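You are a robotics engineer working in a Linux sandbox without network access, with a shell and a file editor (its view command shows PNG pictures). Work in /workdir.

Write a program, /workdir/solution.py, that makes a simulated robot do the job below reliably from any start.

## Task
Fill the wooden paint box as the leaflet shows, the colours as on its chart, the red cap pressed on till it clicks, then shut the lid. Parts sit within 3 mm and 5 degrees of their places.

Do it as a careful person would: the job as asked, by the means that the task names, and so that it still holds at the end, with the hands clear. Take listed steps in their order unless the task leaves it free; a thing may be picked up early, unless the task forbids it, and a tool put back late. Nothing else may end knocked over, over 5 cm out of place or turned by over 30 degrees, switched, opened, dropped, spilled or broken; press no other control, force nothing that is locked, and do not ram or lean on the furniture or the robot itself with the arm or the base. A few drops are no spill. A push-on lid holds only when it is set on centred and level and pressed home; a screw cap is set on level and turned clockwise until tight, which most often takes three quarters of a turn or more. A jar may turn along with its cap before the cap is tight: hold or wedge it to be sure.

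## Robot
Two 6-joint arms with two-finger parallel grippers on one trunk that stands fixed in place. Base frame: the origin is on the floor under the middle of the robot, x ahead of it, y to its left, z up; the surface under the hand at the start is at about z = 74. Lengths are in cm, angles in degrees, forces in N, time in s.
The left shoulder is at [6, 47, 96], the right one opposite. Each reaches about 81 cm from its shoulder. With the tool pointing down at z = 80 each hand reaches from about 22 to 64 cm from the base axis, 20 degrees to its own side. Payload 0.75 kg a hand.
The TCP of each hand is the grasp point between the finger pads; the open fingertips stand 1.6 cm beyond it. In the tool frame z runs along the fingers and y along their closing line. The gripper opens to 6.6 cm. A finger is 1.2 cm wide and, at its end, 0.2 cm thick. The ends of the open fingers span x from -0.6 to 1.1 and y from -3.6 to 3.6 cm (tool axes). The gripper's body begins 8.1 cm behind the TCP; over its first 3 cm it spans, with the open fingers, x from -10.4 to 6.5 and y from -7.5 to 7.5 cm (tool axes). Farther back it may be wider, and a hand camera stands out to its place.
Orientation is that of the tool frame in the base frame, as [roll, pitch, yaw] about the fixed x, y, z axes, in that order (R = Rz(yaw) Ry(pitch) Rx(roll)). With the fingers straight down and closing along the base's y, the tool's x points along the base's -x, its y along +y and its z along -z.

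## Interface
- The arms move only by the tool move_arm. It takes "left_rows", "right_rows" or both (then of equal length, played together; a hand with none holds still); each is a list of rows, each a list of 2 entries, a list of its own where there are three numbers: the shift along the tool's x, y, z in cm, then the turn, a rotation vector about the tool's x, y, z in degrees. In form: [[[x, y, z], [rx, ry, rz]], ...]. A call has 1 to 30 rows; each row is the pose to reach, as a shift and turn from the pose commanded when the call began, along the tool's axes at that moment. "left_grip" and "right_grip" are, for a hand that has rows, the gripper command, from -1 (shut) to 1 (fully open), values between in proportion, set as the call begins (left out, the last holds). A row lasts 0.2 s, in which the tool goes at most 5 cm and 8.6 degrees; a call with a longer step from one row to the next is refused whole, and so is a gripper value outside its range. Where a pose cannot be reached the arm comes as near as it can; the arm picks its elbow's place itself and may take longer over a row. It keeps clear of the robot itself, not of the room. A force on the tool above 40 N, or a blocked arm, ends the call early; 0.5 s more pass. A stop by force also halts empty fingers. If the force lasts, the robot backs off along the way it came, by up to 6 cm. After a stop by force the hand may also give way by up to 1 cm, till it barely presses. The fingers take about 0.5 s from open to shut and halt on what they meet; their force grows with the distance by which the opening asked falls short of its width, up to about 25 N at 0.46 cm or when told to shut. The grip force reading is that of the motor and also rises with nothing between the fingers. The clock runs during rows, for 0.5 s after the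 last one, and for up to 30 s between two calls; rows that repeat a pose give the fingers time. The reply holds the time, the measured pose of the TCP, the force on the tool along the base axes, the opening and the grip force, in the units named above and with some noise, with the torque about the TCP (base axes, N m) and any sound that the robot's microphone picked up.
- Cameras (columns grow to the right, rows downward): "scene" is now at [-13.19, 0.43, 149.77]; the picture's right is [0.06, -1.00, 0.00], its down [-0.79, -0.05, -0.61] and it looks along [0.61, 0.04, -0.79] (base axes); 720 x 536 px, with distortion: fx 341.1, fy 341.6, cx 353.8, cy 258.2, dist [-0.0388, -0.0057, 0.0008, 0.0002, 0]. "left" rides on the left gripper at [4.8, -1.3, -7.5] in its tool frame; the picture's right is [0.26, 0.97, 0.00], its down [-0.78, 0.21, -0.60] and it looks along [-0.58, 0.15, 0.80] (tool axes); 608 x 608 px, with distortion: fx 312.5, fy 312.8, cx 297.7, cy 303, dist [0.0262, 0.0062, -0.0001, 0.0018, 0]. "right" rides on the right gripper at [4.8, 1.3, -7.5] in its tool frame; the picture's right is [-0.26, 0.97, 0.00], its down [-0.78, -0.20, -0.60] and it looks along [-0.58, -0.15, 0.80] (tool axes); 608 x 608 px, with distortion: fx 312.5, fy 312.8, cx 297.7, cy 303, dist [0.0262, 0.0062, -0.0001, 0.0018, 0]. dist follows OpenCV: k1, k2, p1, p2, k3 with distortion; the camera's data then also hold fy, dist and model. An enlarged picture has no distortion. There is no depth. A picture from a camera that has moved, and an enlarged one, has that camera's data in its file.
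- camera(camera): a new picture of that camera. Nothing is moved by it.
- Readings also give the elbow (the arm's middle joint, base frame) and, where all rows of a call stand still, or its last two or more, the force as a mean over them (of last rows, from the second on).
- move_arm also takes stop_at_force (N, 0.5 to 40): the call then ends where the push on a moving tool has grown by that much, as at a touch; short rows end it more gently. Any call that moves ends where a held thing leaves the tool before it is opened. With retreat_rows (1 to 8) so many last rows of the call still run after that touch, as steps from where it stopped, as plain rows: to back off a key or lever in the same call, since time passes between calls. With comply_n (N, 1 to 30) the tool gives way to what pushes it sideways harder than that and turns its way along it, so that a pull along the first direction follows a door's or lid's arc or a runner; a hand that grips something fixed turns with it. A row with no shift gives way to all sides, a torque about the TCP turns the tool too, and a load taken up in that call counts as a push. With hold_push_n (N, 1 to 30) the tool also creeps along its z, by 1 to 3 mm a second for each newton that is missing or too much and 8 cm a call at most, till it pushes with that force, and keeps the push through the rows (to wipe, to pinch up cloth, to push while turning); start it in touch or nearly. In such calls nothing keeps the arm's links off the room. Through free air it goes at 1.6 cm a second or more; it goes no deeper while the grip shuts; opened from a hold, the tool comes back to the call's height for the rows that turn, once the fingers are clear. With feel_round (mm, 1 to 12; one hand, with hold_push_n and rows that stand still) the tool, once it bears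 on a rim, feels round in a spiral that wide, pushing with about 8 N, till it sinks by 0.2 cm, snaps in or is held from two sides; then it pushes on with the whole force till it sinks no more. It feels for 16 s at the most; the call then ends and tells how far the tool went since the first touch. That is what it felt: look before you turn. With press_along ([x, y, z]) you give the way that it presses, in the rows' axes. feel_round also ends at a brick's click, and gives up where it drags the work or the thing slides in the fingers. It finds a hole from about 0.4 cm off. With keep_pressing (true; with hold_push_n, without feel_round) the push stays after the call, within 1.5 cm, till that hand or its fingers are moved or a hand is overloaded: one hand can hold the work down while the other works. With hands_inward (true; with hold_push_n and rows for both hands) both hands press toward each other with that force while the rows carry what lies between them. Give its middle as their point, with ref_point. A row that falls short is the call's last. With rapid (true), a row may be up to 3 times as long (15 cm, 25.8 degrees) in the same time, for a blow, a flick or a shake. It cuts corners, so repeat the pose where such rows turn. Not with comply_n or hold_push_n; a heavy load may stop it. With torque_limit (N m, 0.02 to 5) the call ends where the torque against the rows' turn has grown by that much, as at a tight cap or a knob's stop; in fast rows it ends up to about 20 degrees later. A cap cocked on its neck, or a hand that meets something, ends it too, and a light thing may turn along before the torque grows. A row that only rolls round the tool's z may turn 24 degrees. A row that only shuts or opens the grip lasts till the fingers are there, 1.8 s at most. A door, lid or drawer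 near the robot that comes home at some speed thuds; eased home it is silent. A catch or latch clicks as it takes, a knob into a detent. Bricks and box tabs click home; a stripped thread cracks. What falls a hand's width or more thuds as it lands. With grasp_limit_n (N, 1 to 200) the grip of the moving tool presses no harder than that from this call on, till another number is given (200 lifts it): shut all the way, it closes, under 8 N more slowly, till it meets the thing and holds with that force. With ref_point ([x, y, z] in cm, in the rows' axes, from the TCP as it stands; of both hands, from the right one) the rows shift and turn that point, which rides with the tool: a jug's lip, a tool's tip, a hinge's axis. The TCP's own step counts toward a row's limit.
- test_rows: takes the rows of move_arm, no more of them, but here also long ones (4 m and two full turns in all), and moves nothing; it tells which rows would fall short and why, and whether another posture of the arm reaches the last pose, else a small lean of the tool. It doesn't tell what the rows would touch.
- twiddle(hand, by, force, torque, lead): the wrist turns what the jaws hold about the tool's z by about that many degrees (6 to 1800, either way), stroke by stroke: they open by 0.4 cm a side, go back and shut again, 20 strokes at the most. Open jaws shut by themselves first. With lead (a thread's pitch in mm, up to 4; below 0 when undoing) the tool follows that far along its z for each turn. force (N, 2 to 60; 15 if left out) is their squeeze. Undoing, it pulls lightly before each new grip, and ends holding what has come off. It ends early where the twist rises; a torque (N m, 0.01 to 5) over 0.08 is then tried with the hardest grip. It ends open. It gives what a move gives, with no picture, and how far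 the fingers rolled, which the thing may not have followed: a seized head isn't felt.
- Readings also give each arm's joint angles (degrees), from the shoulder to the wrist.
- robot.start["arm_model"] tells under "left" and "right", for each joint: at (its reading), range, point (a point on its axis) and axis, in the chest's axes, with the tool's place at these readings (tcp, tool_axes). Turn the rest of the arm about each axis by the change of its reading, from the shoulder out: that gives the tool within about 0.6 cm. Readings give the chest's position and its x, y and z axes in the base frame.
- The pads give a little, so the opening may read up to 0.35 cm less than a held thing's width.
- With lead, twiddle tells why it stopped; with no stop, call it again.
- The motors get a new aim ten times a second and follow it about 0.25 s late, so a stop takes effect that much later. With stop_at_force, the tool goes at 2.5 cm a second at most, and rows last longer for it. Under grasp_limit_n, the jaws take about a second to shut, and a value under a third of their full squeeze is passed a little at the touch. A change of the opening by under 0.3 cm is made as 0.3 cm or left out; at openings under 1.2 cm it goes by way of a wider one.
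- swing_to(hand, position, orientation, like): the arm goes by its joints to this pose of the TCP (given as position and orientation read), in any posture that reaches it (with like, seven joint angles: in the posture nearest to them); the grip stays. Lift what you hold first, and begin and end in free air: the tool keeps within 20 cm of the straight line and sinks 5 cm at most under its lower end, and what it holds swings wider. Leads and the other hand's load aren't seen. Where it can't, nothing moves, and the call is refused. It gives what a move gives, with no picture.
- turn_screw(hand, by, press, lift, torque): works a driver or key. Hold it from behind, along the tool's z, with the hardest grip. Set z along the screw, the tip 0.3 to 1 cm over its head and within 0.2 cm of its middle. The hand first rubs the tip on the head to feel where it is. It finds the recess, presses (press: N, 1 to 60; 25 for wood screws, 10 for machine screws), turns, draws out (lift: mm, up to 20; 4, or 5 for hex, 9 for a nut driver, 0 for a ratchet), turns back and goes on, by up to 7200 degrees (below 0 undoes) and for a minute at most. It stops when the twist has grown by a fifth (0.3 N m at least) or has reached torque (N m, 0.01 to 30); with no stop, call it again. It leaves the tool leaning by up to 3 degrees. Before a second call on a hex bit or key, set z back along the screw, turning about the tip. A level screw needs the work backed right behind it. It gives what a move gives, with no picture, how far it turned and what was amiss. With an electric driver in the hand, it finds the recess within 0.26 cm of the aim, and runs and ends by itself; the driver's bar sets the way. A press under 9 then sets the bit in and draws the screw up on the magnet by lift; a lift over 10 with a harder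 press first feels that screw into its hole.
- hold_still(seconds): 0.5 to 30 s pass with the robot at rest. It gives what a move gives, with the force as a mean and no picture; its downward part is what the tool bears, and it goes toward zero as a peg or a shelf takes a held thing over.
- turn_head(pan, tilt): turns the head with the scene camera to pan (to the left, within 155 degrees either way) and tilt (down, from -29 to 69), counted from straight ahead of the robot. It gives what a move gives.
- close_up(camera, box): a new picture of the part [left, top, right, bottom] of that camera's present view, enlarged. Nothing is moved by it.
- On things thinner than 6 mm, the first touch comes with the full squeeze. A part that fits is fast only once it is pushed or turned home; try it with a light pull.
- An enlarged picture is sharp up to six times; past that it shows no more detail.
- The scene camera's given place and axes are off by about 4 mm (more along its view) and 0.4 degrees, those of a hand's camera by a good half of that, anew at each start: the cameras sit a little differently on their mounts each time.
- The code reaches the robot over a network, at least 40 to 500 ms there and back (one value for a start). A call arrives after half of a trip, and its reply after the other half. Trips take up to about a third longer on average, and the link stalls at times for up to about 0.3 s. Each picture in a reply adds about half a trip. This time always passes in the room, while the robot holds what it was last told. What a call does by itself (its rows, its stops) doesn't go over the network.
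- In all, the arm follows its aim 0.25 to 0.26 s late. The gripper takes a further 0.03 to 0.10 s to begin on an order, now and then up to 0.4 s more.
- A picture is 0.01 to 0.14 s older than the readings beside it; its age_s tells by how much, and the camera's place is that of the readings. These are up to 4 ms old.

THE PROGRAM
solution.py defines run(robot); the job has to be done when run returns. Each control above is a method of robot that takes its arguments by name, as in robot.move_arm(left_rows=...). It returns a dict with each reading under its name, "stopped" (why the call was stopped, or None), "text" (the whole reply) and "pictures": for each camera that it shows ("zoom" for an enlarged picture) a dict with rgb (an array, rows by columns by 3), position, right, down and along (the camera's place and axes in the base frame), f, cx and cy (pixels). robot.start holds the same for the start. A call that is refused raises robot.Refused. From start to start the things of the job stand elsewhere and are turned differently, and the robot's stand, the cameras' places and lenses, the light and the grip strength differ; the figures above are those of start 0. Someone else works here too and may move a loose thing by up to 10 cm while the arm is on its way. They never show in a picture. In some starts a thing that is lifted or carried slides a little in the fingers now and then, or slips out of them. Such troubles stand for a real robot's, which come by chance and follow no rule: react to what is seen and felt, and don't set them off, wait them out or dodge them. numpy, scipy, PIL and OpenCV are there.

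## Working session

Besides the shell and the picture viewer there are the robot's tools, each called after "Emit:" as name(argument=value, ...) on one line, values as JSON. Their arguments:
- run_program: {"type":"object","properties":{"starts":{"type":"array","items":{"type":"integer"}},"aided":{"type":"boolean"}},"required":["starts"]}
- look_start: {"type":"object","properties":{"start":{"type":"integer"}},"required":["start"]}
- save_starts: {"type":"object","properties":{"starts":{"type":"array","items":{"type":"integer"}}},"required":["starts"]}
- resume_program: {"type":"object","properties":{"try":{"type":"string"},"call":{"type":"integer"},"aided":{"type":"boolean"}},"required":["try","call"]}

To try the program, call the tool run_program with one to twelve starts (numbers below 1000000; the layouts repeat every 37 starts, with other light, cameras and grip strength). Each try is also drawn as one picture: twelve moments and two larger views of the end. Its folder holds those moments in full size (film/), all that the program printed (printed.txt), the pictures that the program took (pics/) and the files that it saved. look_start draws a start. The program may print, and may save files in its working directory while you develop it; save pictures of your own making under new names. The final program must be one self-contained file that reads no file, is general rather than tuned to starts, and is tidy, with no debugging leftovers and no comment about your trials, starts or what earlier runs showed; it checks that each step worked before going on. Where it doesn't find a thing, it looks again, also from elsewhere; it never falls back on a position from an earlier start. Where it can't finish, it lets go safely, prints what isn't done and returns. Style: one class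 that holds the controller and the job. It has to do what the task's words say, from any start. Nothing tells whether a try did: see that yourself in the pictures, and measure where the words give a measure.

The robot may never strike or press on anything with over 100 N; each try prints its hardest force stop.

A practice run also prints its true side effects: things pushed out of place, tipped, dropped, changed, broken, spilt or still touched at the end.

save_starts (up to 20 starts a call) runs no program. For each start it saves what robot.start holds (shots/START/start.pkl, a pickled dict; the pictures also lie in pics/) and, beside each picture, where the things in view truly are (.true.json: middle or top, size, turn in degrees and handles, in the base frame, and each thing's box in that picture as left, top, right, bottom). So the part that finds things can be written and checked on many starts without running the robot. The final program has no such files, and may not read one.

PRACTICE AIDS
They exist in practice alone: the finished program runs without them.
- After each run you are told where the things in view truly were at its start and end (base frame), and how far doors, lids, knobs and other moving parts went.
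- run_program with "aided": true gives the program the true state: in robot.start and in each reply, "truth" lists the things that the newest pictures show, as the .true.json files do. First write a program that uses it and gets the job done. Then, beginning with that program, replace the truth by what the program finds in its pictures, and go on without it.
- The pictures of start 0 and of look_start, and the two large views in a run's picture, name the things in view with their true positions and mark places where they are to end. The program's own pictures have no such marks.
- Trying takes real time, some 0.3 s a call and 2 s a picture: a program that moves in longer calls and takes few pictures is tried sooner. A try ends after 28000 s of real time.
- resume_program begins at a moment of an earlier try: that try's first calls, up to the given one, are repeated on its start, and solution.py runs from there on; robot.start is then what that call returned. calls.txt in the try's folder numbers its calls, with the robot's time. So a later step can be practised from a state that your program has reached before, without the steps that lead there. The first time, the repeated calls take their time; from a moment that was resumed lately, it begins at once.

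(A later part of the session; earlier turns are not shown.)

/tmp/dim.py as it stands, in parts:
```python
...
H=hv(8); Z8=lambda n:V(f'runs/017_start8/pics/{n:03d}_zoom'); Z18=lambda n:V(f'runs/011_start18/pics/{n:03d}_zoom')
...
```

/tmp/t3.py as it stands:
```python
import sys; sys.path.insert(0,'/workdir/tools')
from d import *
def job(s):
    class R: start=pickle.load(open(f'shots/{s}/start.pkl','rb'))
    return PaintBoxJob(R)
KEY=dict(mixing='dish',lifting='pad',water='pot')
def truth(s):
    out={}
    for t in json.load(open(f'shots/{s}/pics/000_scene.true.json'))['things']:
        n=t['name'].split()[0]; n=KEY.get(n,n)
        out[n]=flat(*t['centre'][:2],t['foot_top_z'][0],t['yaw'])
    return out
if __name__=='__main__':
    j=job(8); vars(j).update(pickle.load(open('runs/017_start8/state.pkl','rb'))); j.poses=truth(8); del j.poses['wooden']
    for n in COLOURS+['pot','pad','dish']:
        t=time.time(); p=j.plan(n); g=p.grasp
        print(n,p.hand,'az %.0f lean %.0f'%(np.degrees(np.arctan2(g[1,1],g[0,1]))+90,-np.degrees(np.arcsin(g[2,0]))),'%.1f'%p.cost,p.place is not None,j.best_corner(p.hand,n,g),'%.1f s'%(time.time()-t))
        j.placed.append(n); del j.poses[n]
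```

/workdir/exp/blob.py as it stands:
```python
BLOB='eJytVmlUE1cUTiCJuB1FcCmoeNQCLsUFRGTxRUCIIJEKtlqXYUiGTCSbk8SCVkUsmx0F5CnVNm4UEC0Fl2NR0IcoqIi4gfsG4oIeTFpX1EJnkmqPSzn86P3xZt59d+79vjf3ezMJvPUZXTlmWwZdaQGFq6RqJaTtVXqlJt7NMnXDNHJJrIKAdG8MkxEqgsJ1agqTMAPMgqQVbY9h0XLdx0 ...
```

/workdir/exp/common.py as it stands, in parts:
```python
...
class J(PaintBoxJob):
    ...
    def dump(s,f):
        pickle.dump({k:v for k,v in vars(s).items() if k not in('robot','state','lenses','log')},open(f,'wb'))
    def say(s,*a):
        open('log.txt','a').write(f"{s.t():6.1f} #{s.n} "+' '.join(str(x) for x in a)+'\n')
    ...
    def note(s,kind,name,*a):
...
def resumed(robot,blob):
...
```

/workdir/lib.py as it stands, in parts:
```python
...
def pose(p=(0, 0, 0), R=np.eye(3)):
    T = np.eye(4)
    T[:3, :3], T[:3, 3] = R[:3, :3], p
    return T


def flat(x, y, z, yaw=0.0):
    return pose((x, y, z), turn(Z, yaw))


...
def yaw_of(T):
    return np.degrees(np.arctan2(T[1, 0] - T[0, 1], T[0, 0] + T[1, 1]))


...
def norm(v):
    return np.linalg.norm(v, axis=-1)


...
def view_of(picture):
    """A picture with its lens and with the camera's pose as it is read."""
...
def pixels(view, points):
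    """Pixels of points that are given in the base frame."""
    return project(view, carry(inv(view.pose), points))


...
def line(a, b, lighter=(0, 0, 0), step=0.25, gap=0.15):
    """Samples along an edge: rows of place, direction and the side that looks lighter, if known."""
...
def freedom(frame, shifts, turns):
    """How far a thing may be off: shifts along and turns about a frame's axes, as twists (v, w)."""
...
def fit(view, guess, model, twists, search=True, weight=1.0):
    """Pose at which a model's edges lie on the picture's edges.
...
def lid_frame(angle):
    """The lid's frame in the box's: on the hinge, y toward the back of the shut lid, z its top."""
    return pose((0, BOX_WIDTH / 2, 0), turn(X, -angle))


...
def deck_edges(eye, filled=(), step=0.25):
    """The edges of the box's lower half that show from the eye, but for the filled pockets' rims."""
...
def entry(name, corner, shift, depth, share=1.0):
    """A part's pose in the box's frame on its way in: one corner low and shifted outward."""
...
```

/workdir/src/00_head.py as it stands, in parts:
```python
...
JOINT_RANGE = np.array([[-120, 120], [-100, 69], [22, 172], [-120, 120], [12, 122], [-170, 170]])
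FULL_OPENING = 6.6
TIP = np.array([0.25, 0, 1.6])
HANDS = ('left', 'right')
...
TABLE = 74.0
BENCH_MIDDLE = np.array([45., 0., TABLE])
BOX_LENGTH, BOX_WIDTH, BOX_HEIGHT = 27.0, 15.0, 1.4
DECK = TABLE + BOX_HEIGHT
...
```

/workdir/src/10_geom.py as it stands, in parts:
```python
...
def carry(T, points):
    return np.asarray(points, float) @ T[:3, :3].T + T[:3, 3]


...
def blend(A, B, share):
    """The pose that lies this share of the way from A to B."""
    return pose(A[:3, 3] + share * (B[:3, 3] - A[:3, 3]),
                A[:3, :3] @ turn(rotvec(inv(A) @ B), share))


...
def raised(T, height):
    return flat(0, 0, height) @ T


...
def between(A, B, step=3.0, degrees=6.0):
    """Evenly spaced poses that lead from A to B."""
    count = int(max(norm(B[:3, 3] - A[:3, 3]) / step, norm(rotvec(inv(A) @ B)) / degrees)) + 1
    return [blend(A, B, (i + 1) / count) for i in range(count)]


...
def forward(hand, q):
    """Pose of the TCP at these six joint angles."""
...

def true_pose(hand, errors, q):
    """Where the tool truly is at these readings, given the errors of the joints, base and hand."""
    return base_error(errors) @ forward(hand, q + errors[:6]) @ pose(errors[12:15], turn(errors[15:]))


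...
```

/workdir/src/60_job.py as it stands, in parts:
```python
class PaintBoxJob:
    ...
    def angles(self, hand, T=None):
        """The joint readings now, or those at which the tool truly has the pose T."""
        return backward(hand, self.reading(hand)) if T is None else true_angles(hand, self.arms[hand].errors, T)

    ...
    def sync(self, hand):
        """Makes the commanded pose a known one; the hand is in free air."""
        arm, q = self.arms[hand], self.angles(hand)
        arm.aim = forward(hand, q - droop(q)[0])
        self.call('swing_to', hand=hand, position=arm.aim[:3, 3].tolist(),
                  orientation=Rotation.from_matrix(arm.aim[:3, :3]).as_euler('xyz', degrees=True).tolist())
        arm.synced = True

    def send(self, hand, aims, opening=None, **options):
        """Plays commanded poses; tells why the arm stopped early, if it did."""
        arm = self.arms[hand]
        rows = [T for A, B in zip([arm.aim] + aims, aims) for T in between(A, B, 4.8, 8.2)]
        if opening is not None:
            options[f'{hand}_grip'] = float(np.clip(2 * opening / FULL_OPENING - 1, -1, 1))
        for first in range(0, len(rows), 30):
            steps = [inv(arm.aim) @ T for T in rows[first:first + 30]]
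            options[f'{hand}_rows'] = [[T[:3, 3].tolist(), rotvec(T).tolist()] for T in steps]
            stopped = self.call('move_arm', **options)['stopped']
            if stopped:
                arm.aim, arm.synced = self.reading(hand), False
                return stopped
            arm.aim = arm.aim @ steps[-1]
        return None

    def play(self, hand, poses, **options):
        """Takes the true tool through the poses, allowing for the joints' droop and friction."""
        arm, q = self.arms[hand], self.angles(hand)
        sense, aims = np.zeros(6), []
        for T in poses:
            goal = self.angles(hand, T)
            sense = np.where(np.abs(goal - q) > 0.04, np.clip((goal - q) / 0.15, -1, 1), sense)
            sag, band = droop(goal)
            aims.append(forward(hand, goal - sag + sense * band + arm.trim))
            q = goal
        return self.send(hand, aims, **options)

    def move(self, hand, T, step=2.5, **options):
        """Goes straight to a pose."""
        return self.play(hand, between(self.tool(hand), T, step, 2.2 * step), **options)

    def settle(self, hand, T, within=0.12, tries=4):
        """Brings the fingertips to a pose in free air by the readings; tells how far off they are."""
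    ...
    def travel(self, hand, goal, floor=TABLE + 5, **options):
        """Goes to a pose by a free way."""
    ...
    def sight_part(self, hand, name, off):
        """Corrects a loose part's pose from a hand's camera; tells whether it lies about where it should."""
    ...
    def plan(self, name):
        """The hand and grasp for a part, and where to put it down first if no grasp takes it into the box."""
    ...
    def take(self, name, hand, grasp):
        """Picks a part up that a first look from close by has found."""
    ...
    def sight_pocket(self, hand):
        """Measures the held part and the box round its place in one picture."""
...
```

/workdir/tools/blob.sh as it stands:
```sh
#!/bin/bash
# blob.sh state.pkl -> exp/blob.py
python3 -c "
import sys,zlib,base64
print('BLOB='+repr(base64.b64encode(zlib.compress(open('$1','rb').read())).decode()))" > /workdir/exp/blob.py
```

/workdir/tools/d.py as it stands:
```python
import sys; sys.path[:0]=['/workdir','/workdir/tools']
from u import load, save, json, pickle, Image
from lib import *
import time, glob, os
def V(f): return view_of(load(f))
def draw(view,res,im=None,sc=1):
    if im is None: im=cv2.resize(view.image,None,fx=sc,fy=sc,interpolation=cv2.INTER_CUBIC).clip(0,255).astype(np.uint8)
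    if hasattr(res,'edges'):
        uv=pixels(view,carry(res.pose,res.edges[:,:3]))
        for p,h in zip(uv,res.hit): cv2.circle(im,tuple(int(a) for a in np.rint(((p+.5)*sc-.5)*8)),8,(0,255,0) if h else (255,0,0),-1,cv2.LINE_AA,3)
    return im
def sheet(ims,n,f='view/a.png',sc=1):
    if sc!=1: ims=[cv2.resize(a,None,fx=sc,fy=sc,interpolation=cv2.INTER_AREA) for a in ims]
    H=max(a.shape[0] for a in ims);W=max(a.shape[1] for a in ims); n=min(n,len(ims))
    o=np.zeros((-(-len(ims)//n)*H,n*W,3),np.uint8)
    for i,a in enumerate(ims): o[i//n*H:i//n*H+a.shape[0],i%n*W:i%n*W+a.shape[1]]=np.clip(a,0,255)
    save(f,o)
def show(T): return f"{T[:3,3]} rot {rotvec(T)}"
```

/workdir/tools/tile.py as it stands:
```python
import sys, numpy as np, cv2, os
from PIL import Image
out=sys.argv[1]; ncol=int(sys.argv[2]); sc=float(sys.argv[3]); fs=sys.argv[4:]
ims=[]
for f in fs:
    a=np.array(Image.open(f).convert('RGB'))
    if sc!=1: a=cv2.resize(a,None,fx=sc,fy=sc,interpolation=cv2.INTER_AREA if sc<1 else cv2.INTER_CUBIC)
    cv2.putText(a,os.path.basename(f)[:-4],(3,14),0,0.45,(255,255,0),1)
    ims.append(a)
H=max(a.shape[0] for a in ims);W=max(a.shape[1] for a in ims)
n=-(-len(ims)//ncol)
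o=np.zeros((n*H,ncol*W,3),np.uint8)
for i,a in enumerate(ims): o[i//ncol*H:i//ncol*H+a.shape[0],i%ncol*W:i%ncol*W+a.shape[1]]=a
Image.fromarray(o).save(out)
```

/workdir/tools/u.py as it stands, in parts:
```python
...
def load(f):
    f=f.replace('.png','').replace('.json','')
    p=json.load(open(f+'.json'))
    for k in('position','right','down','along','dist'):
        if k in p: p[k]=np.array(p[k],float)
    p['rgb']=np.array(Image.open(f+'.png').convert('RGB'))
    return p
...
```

```bash
cd /workdir; cat runs/018_start8/log.txt; python3 tools/tile.py view/a.png 4 0.62 $(ls runs/018_start8/n*.jpg | head -12)
```

```text
 124.1 #9 yellow [32.58 20.93 74.48] [ 0.   0.  88.7]
 124.1 #9 orange [46.03 26.56 74.47] [  0.    0.  150.3]
 124.1 #9 red [46.37 20.96 74.48] [ 0.   0.  92.6]
 124.1 #9 pink [29.59 38.34 74.49] [ 0.   0.  86.9]
 124.1 #9 purple [46.39 32.53 74.47] [ 0.   0.  85.4]
 124.1 #9 blue [53.4  32.64 74.38] [ 1.9  0.1 94.6]
 124.1 #9 teal [39.51 26.74 74.46] [ 0.   0.  92.7]
 124.1 #9 green [39.48 20.95 74.49] [ 0.   0.  90.6]
 124.1 #9 beige [53.27 20.96 74.49] [ 0.   0.  94.7]
 124.1 #9 brown [54.67 26.07 74.47] [-0.8  1.9 19.5]
 124.1 #9 grey [41.65 38.98 74.46] [  0.    0.  144.6]
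 124.1 #9 black [33.95 29.3  74.49] [ 0.   0.  29.5]
 124.1 #9 pot [ 30.35 -43.68  74.49] [0. 0. 0.]
 124.1 #9 pad [ 29.38 -28.51  74.55] [  0.    0.  137.1]
 124.1 #9 dish [ 40.77 -25.24  74.48] [ 0.   0.  89.9]
 124.1 #9 cap [ 29.38 -34.3   74.59] [-1.4 -2.   0. ]
 124.1 #9 vial [ 47.97 -25.12  74.51] [  0.    0.  -89.2]
 124.1 #9 brush [ 54.84 -29.55  74.51] [ -0.   -0.  -90.4]
 124.1 #9 PLAN yellow left az 270 lean 15 cost 1.9 stage None
 146.4 #12 sight yellow [ 0.06  0.05 -0.39] [ 0.9 -0.7 -0.3] met 0.81 n 336
 147.7 #14 sight yellow [-0.02  0.01 -0.02] [-0.  -0.1 -0.1] met 0.75 n 308
 149.9 #16 grip yellow [ 0.07 -0.03 -0.01] [-0.1  0.  -0. ]
 158.8 #20 load yellow [-0.02 -0.01  0.06] [0.1 0.8 0.2] met 0.80 n 226
 158.8 #20 box box [-0.13 -0.12 -0.08] [-0.2 -0.2  0.2] met 0.95 n 328
 160.7 #22 above yellow (1, -1) corner [-0.22  0.37  0.24] rot [ 6.2  9.9 -0.2] F [7.2, -9.5, -4.2] w 2.31
 161.9 #23 enter yellow (1, -1) corner [-0.18  0.42 -0.21] rot [ 6.5  9.4 -0.3] F [-1.3, 0.0, 2.2] w 2.31
 163.4 #24 push yellow (1, -1) corner [-0.16 -0.09 -0.46] rot [6.4 9.6 0.2] F [11.0, -10.4, -3.9] w 2.31
 167.2 #25 seat yellow (1, -1) corner [ 0.06 -0.25 -0.57] rot [2.7 3.7 0.4] F [-7.2, 6.1, 3.4] w 2.31
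 171.4 #30 box box [ 0.03 -0.11 -0.  ] [ 0.2 -0.2  0.5] met 0.83 n 309
 171.4 #30 seated yellow [ 0.05 -0.1   0.07] [-0.7  0.5  0.2] met 0.98 n 309
 171.4 #30 PLAN orange left az 270 lean 15 cost 1.2 stage None
 176.1 #32 sight orange [ 0.05 -0.07 -0.5 ] [1.2 0.2 1. ] met 0.80 n 295
 177.4 #34 sight orange [ 0.01 -0.02 -0.05] [-0.3 -0.5  0. ] met 0.66 n 244
 179.6 #36 grip orange [0.07 0.13 0.02] [0.1 0.1 0.1]
 186.5 #40 load orange [ 0.   -0.04  0.06] [ 0.2 -0.5 -0.1] met 0.76 n 230
 186.5 #40 box box [-0.    0.04 -0.03] [-0.1  0.2  0. ] met 0.84 n 419
 189.2 #43 above orange (1, -1) corner [-0.31  0.36  0.19] rot [ 6.   9.4 -0.1] F [8.6, -9.9, -4.5] w 2.31
 190.2 #44 enter orange (1, -1) corner [-0.34  0.28 -0.29] rot [6.1 9.7 0.1] F [-1.5, 2.4, 2.6] w 2.31
 191.8 #45 push orange (1, -1) corner [ 0.02 -0.11 -0.46] rot [6.5 9.8 0.3] F [11.9, -11.0, -5.6] w 2.31
 195.7 #46 seat orange (1, -1) corner [ 0.07 -0.17 -0.36] rot [3.1 4.2 0.4] F [-8.6, 10.5, 2.8] w 2.31
 196.9 #48 load orange [-0.02  0.05 -0.04] [ 0.4  0.7 -0.1] met 0.73 n 219
 196.9 #48 box box [ 0.05 -0.13  0.06] [-0.  -0.1  0.4] met 0.83 n 375
 199.6 #51 above orange (1, -1) corner [-0.18  0.35  0.27] rot [ 6.4  9.4 -0.2] F [-1.3, 0.4, 1.3] w 2.31
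 200.7 #52 enter orange (1, -1) corner [-0.34  0.23  0.06] rot [6.  9.7 0.1] F [-6.7, 9.4, 2.7] w 2.31
 202.5 #53 push orange (1, -1) corner [-0.44 -0.01 -0.49] rot [6.3 9.7 0.1] F [9.8, -11.6, -3.5] w 2.31
 206.4 #54 seat orange (1, -1) corner [ 0.26 -0.3  -0.21] rot [2.8 3.9 0.5] F [-9.5, 9.4, 2.3] w 2.31
 207.6 #56 load orange [ 0.02 -0.02 -0.01] [-1.1  0.   0.6] met 0.67 n 186
 207.6 #56 box box [ 0.05 -0.04 -0.09] [-0.   0.1  0.3] met 0.81 n 339
```

View /workdir/view/a.png

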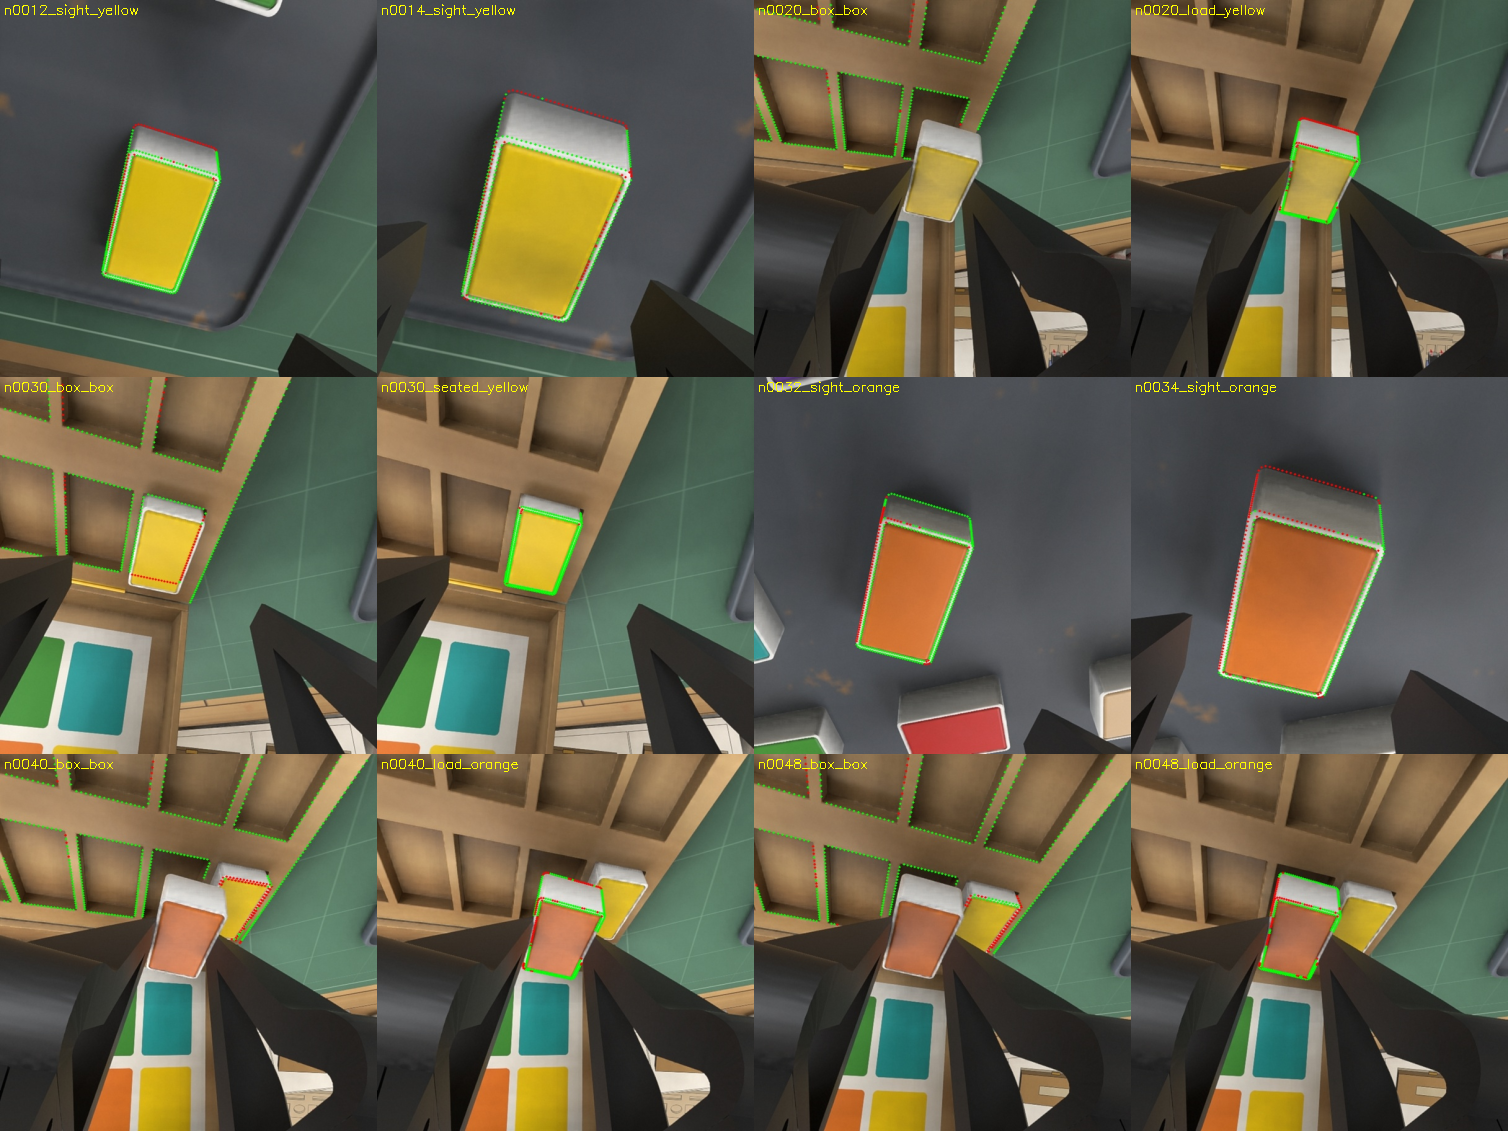

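```bash
cd /workdir; ls runs/018_start8 | grep -v jpg; sed -n '62,72p;96,102p' runs/018_start8/calls.txt | tr '\n' ';'; cat > /tmp/v.py <<'E'
exec(open('/tmp/t3.py').read().split("if __name__")[0])
out=[]
for s in range(0,37):
    v=view_of(pickle.load(open(f'shots/{s}/start.pkl','rb'))['pictures']['scene']); T=truth(s)['wooden']; 
    g=flat(*T[:2,3],75.55,yaw_of(T))
    r=fit(v,g,lambda e:deck_edges(e),freedom(np.eye(4),(0.4,0.4,0),(0,0,2)))
    if r.met>0.4:
        e=v.pose[:3,3]; p=r.pose[:3,3]; d=p-e; t=((T[:2,3]-e[:2])@d[:2])/(d[:2]@d[:2]); out.append(e[2]+t*d[2])
print(len(out),np.mean(out),np.std(out))
E
python3 /tmp/v.py
```

```text
calls.txt
film
film.png
log.txt
pics
printed.txt
solution.py
state_30.pkl
62 115.3 s move_arm;63 116.7 s move_arm;64 123.3 s move_arm;65 124.0 s move_arm;66 124.1 s close_up;67 124.2 s camera;68 124.3 s camera;69 124.4 s camera;70 124.5 s close_up;71 125.9 s close_up;72 126.0 s close_up;96 169.1 s move_arm;97 170.4 s move_arm;98 171.4 s move_arm;99 171.4 s close_up;100 176.1 s move_arm;101 176.1 s close_up;102 177.4 s move_arm;37 75.93229471288288 0.8627486681913299
```

```bash
cd /workdir; python3 - <<'E'
s=open('src/00_head.py').read()
s=s.replace("27.0, 15.0, 1.4","27.0, 15.0, 1.7")
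s=s.replace("FULL_OPENING = 6.6\n","STIFFNESS = np.array([4300, 26500, 22700, 1000, 3700, 1000])\nFULL_OPENING = 6.6\n")
open('src/00_head.py','w').write(s)
s=open('src/10_geom.py').read()
s=s.replace('''def true_pose(''','''def give(hand, q, force):
    """By how much the soft joints give when the fingertips push with a force."""
    here = carry(forward(hand, q), TIP)
    levers = np.array([carry(forward(hand, q + step), TIP) - here for step in 0.1 * np.eye(6)]) / np.radians(0.1)
    return np.degrees(levers @ force / STIFFNESS)


def true_pose(''')
open('src/10_geom.py','w').write(s)
s=open('src/60_job.py').read()
s=s.replace("            arm.aim = arm.aim @ steps[-1]\n        return None","            arm.aim = pose(*np.split(np.ravel(1), 0)) if False else rows[first:first + 30][-1]\n        return None")
s=s.replace("pose(*np.split(np.ravel(1), 0)) if False else ","")
s=s.replace('''    def play(self, hand, poses, **options):
        """Takes the true tool through the poses, allowing for the joints' droop and friction."""
        arm, q = self.arms[hand], self.angles(hand)
        sense, aims = np.zeros(6), []
        for T in poses:
            goal = self.angles(hand, T)
''','''    def play(self, hand, poses, pushes=None, **options):
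        """Takes the true tool through the poses, allowing for the joints' droop and friction."""
        arm, q = self.arms[hand], self.angles(hand)
        sense, aims = np.zeros(6), []
        for i, T in enumerate(poses):
            goal = self.angles(hand, T)
            if pushes is not None:
                goal = goal + give(hand, goal, pushes[i])
''')
open('src/60_job.py','w').write(s)
s=open('src/10_geom.py').read()
s=s.replace("return [blend(A, B, (i + 1) / count) for i in range(count)]","return [blend(A, B, i / count) for i in range(1, count)] + [B]")
open('src/10_geom.py','w').write(s)
E
tools/blob.sh runs/018_start8/state_30.pkl
cat > exp/e11.py <<'E'
def run(robot):
    j=resumed(robot,BLOB); hand='left'; arm=j.arms[hand]
    p=j.plan('orange'); j.travel(hand,raised(j.poses['orange']@p.grasp,4),TABLE+4,opening=6.6); j.sight_part(hand,'orange',0.5); j.take('orange',hand,p.grasp)
    j.dump(f'state_{j.n}.pkl')
    for where in ('orange','purple','beige'):
      arm.load=name=where; corner=(1,-1)
      def tool(*st): return j.box@entry(name,corner,*st)@arm.grasp
      for rep in range(2):
        for S in (1,2,3,4):
            j.travel(hand,tool(-0.3,-1.5),TABLE+3); j.sight_pocket(hand)
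            way=j.box[:3,:3]@[*corner,0]
            if S<4: j.settle(hand,tool(-0.3,-0.3),0.15,2)
            if S in(1,2,3):
                F=(1.0,1.0,2.0)[S-1]
                st=[(-0.3,-0.1,1,0,0),(-0.3,0.1,1,0,0),(-0.3,0.3,1,0,0),(-0.3,0.3,1,0,0),(-0.1,0.3,1,.3,0),(0.05,0.3,1,.7,0),(0.2,0.3,1,1,0),(0.2,0.3,1,1,0),(0.2,0.3,1,1,0)]
                if S==2:
                    for k in range(12): st.append((0.2,0.3+k*0.05,max(0,1-k/8),1,4 if k%2 else -2))
                else:
                    for k in range(1,9): st.append((0.2,0.3+k*0.06,1-k/8,1,k*0.3))
                st+=[(0.2,0.8,0,1,4)]*2
                j.play(hand,[tool(*a[:3]) for a in st],[F*a[3]*way-a[4]*Z for a in st])
            else:
                j.settle(hand,tool(0,-0.3,0),0.1,3); j.note('stage',name,hand,'  pre',corner)
                j.send(hand,[arm.aim]*2,hold_push_n=5,feel_round=4,press_along=(arm.aim[:3,:3].T@-Z).tolist()); j.say(j.state['text'][:300].replace('\n',' '))
            j.note('stage',name,hand,f'RES S{S}',corner)
            if S==4:
                j.send(hand,[raised(arm.aim,k) for k in(1,2,3)]); j.sync(hand)
            else:
                arm.trim[:]=0; j.move(hand,raised(j.tool(hand),1.5),0.6)
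E
tools/build.sh exp/common.py exp/blob.py exp/e11.py
```

```text
(no output)
```

Emit:
resume_program(try="018_start8", call=99)

```text
start 8: the program crashed; ended at 391 s after 114 calls; force stops 0; side effects: wc orange is still touched; picture: runs/019_start8/film.png
truly, at the start (base frame, cm): wooden paint box middle [49.2, -0.9, 74.8], turned 115.0 degrees; yellow paint pan middle [32.2, 21.2, 75.2], turned -92.0 degrees; orange paint pan middle [45.6, 26.8, 75.2], turned -29.0 degrees; red paint pan middle [46.0, 21.2, 75.2], turned -88.0 degrees; pink paint pan middle [29.4, 38.9, 74.8], turned 87.0 degrees; purple paint pan middle [46.0, 32.8, 75.2], turned -95.0 degrees; blue paint pan middle [52.9, 32.8, 75.2], turned -86.0 degrees; teal paint pan middle [39.1, 27.0, 75.2], turned -88.0 degrees; green paint pan middle [39.1, 21.2, 75.2], turned -90.0 degrees; beige paint pan middle [52.9, 21.2, 75.2], turned -86.0 degrees; brown paint pan middle [54.2, 26.3, 75.2], turned -160.0 degrees; grey paint pan middle [41.5, 39.5, 74.8], turned 145.0 degrees; black paint pan middle [33.5, 29.6, 75.2], turned -150.0 degrees; mixing dish middle [40.0, -25.0, 75.6], turned -90.0 degrees; lifting pad middle [28.7, -28.3, 75.7], turned -43.0 degrees; water pot middle [30.2, -43.9, 75.0], turned -132.0 degrees
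truly, at the end (base frame, cm): wooden paint box middle [32.0, -1.0, 74.8], turned -113.0 degrees; yellow paint pan middle [40.5, 7.7, 75.7], turned 67.0 degrees; orange paint pan middle [35.1, 3.7, 78.1], turned 68.0 degrees; red paint pan middle [46.0, 21.2, 75.2], turned -88.0 degrees; pink paint pan middle [29.4, 38.9, 74.8], turned 87.0 degrees; purple paint pan middle [45.9, 32.8, 75.2], turned -95.0 degrees; teal paint pan middle [39.0, 27.0, 75.2], turned -88.0 degrees; green paint pan middle [39.1, 21.2, 75.2], turned -90.0 degrees; beige paint pan middle [52.9, 21.2, 75.2], turned -86.0 degrees; brown paint pan middle [54.2, 26.3, 75.2], turned -160.0 degrees; grey paint pan middle [41.5, 39.5, 74.8], turned 145.0 degrees; black paint pan middle [33.5, 29.6, 75.2], turned -150.0 degrees; mixing dish middle [40.0, -25.0, 75.6], turned -90.0 degrees; lifting pad middle [28.7, -28.3, 75.7], turned -43.0 degrees; water pot middle [30.2, -43.9, 75.0], turned -132.0 degrees; travel brush middle [53.6, -29.0, 75.8], turned -180.0 degrees
Traceback (most recent call last):
  File "solution.py", line 1457, in run
    j.travel(hand,tool(-0.3,-1.5),TABLE+3); j.sight_pocket(hand)
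                                            ~~~~~~~~~~~~~~^^^^^^
  File "solution.py", line 1316, in sight_pocket
    raise RuntimeError('the box is not where it was')
RuntimeError: the box is not where it was
```

```bash
cd /workdir; grep -v " load " runs/019_start8/log.txt | cut -c1-330
```

```text
 176.1 #32 sight orange [ 0.06 -0.08 -0.51] [1.2 0.1 1. ] met 0.80 n 295
 177.4 #34 sight orange [ 0.    0.01 -0.03] [-0.  -0.1 -0.1] met 0.71 n 261
 180.1 #37 grip orange [ 0.    0.09 -0.09] [-0.1  0.   0.5]
 187.0 #41 box box [ 0.01  0.02 -0.02] [-0.1  0.1  0. ] met 0.88 n 429
 193.3 #44 RES S1 orange (1, -1) corner [ 0.33 -0.38 -0.83] rot [-0.3 -0.3  0.5] F [-2.8, 4.7, 4.5] w 2.31
 195.9 #47 box box [ 0.24 -0.22 -0.03] [0.  0.  0.8] met 0.95 n 442
 203.0 #50 RES S2 orange (1, -1) corner [ 0.38 -0.76 -0.75] rot [-0.8 -0.4  0.5] F [-3.2, 5.8, 1.5] w 2.31
 205.5 #53 box box [ 0.42 -0.47  0.03] [ 0.1 -0.   1.5] met 0.86 n 363
 211.8 #56 RES S3 orange (1, -1) corner [ 0.86 -0.78 -0.81] rot [-1.  -0.7  0.5] F [1.7, 1.2, 8.1] w 2.31
 214.5 #59 box box [ 0.82 -0.55  0.  ] [-0.   0.   1.3] met 0.82 n 342
 217.7 #62   pre orange (1, -1) corner [ 0.08 -0.12  0.31] rot [-0.2 -0.1 -0. ] F [-5.6, 6.2, -0.4] w 2.31
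 235.6 #63 clock: 235.6 left_position: [43.58, 4.39, 78.95] left_orientation: [-174.1, 19.6, 153.3] left_contact_force: [-0.4, 3.5, 9.6] left_mean force: [1.67, -1.71, 8.01] left_torque: [0.03, -0.16, -0.09] left_width: 2.31 left_finger_force: 20.6 left_joint angles: [49.3, 42.7, 0.0, 80.3, -3.2, 36.7, 23.7] l
 235.6 #63 RES S4 orange (1, -1) corner [ 0.43 -0.16 -0.32] rot [ 3.4 -1.1 -0. ] F [-0.4, 3.5, 9.6] w 2.31
 238.9 #67 box box [-0.04 -0.09 -0.01] [-0.   0.   0.2] met 0.88 n 441
 244.6 #69 RES S1 orange (1, -1) corner [ 0.24 -0.3  -0.87] rot [-0.2 -0.4  0.6] F [0.8, 2.8, 6.4] w 2.31
 247.1 #72 box box [ 0.22 -0.26  0.01] [0.  0.  1.1] met 0.85 n 398
 253.5 #74 RES S2 orange (1, -1) corner [ 0.27 -0.63 -0.76] rot [-0.6 -0.3  0.6] F [0.4, 3.3, 1.6] w 2.31
 256.1 #77 box box [ 0.28 -0.48  0.  ] [0.  0.  1.6] met 0.86 n 391
 261.7 #79 RES S3 orange (1, -1) corner [ 0.9  -0.77 -0.78] rot [-0.8 -0.7  0.8] F [4.1, -1.4, 8.0] w 2.31
 264.4 #82 box box [ 0.86 -0.65  0.01] [ 0.1 -0.   1.6] met 0.86 n 355
 267.5 #85   pre orange (1, -1) corner [ 0.08 -0.    0.35] rot [0.1 0.  0. ] F [-2.5, 1.9, 0.4] w 2.31
 283.5 #86 clock: 283.5 left_position: [40.55, 4.51, 78.76] left_orientation: [-173.9, 21.1, 158.4] left_contact_force: [0.4, -0.1, 9.4] left_mean force: [0.82, -0.9, 7.96] left_torque: [-0.07, -0.22, -0.05] left_width: 2.31 left_finger_force: 20.2 left_joint angles: [52.9, 39.3, 0.0, 87.9, -10.3, 32.0, 37.8] 
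 283.5 #86 RES S4 orange (1, -1) corner [ 0.55 -0.69 -0.23] rot [ 3.3 -1.5 -0. ] F [0.4, -0.1, 9.4] w 2.31
 287.2 #90 box box [ 0.01 -0.03 -0.04] [-0.1 -0.   0.3] met 0.90 n 626
 293.5 #93 RES S1 purple (1, -1) corner [ 0.26 -0.36 -0.72] rot [-0.4 -0.3  0.3] F [6.9, -7.2, 8.2] w 2.31
 296.1 #96 box box [ 0.11 -0.42 -0.01] [ 0.  -0.   0.1] met 0.91 n 594
 303.1 #99 RES S2 purple (1, -1) corner [ 0.33 -0.37 -0.68] rot [-0.4 -0.5  0.3] F [8.2, -9.9, 2.1] w 2.31
 305.7 #102 box box [ 0.16 -0.39 -0.01] [0. 0. 0.] met 0.92 n 590
 311.2 #104 RES S3 purple (1, -1) corner [ 1.14 -1.08 -0.66] rot [-1.  -0.7  0.3] F [4.3, -2.1, 12.3] w 2.31
 313.9 #107 box box [0.97 0.31 0.  ] [-0.4  0.2 -0. ] met 0.55 n 394
 317.3 #110   pre purple (1, -1) corner [0.18 0.11 0.38] rot [ 0.1 -0.2 -0.1] F [1.9, -3.9, -1.0] w 2.31
 335.5 #111 clock: 335.5 left_position: [36.77, -4.71, 78.79] left_orientation: [-173.4, 21.3, 157.7] left_contact_force: [-1.6, 4.5, 8.6] left_mean force: [-0.02, -0.1, 7.71] left_torque: [0.02, 0.01, 0.04] left_width: 2.31 left_finger_force: 19.9 left_joint angles: [61.9, 49.0, 0.0, 68.7, -12.1, 42.3, 46.0] l
 335.5 #111 RES S4 purple (1, -1) corner [ 0.38 -0.    0.02] rot [ 2.3 -1.5 -0.5] F [-1.6, 4.5, 8.6] w 2.31
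 338.8 #115 box box [-0.04  0.01  0.02] [-0.5  0.  -0. ] met 0.53 n 369
 345.1 #118 RES S1 purple (1, -1) corner [ 1.71 -0.91  0.01] rot [-0.2 -1.4 -0.6] F [-1.6, 0.5, 11.3] w 2.31
 347.6 #121 box box [ 0.01 -0.03  0.03] [-0.4  0.  -0. ] met 0.52 n 362
 354.7 #124 RES S2 purple (1, -1) corner [ 0.28 -0.09 -0.03] rot [-0.2 -0.7  0.7] F [5.8, -5.4, 9.9] w 2.31
 357.4 #127 box box [-0.01 -0.   -0.01] [-0.2  0.1  0. ] met 0.54 n 368
 363.7 #130 RES S3 purple (1, -1) corner [ 2.56 -1.78  0.05] rot [-1.1 -2.2 -1.2] F [-3.7, 6.6, 10.3] w 2.31
 366.6 #133 box box [ 0.05 -0.21  0.04] [-0.3  0.  -0.8] met 0.54 n 364
 369.7 #136   pre purple (1, -1) corner [ 0.08 -0.14  0.31] rot [-0.2  0.1 -0.3] F [0.7, -3.4, -1.5] w 2.31
 387.9 #137 clock: 387.9 left_position: [35.89, -4.24, 78.4] left_orientation: [-172.6, 14.0, 156.4] left_contact_force: [3.5, -7.6, 8.9] left_mean force: [-0.03, -1.78, 7.97] left_torque: [0.33, 0.14, 0.06] left_width: 2.31 left_finger_force: 20.0 left_joint angles: [60.5, 50.3, 0.0, 65.2, -3.1, 48.9, 37.7] le
 387.9 #137 RES S4 purple (1, -1) corner [ 0.08 -1.1  -0.63] rot [ 2.3 -1.3 -0.3] F [3.5, -7.6, 8.9] w 2.31
 391.4 #141 box box [-0.19  0.41 -0.05] [ 0.7 -0.1  0.2] met 0.44 n 259
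```

```bash
cd /workdir; cat > /tmp/v.py <<'E'
exec(open('/tmp/dim.py').read())
st=pickle.load(open('runs/017_start8/state.pkl','rb')); box=st['box']
def lidcrop(v,box,c,half=4,size=500):
    L=box@lid_frame(112); p=pixels(v,carry(L,[c]))[0]; d=norm(carry(L,c)-v.pose[:3,3]); sc=size/(2*half*v.focal[0]/d)
    A=np.array([[sc,0,size/2-sc*p[0]],[0,sc,size/2-sc*p[1]]]); im=cv2.warpAffine(v.image,A,(size,size),flags=cv2.INTER_CUBIC).clip(0,255).astype(np.uint8)
    e=np.vstack([line((-13.5,-15,z),(13.5,-15,z),step=1,gap=.5) for z in (0,2.2)]+[line((x,-15,0),(x,-15,2.2),step=.5,gap=0) for x in(-13.5,13.5)]+[line((x,-16,1),(x,-15,1),step=.5,gap=0) for x in(-1,1)])
    for q in pixels(v,carry(L,e[:,:3]))@A[:,:2].T+A[:,2]: cv2.circle(im,tuple(int(a) for a in np.rint(q*8)),14,(0,0,255),-1,cv2.LINE_AA,3)
    return im
ims=[lidcrop(Z8(83),box,(0,-15,1)),lidcrop(H[5],box,(0,-15,1)),lidcrop(H[6],box,(0,-15,1))]
for f in sorted(glob.glob('runs/017_start8/pics/0[1-4]*_[lr]*.png')):
    pass
ims+=[cv2.resize(V(f).image,(500,500)) for f in ('runs/017_start8/pics/012_left','runs/017_start8/pics/020_left','runs/017_start8/pics/036_right')]
sheet(ims,3)
E
python3 /tmp/v.py
```

```text
(no output)
```

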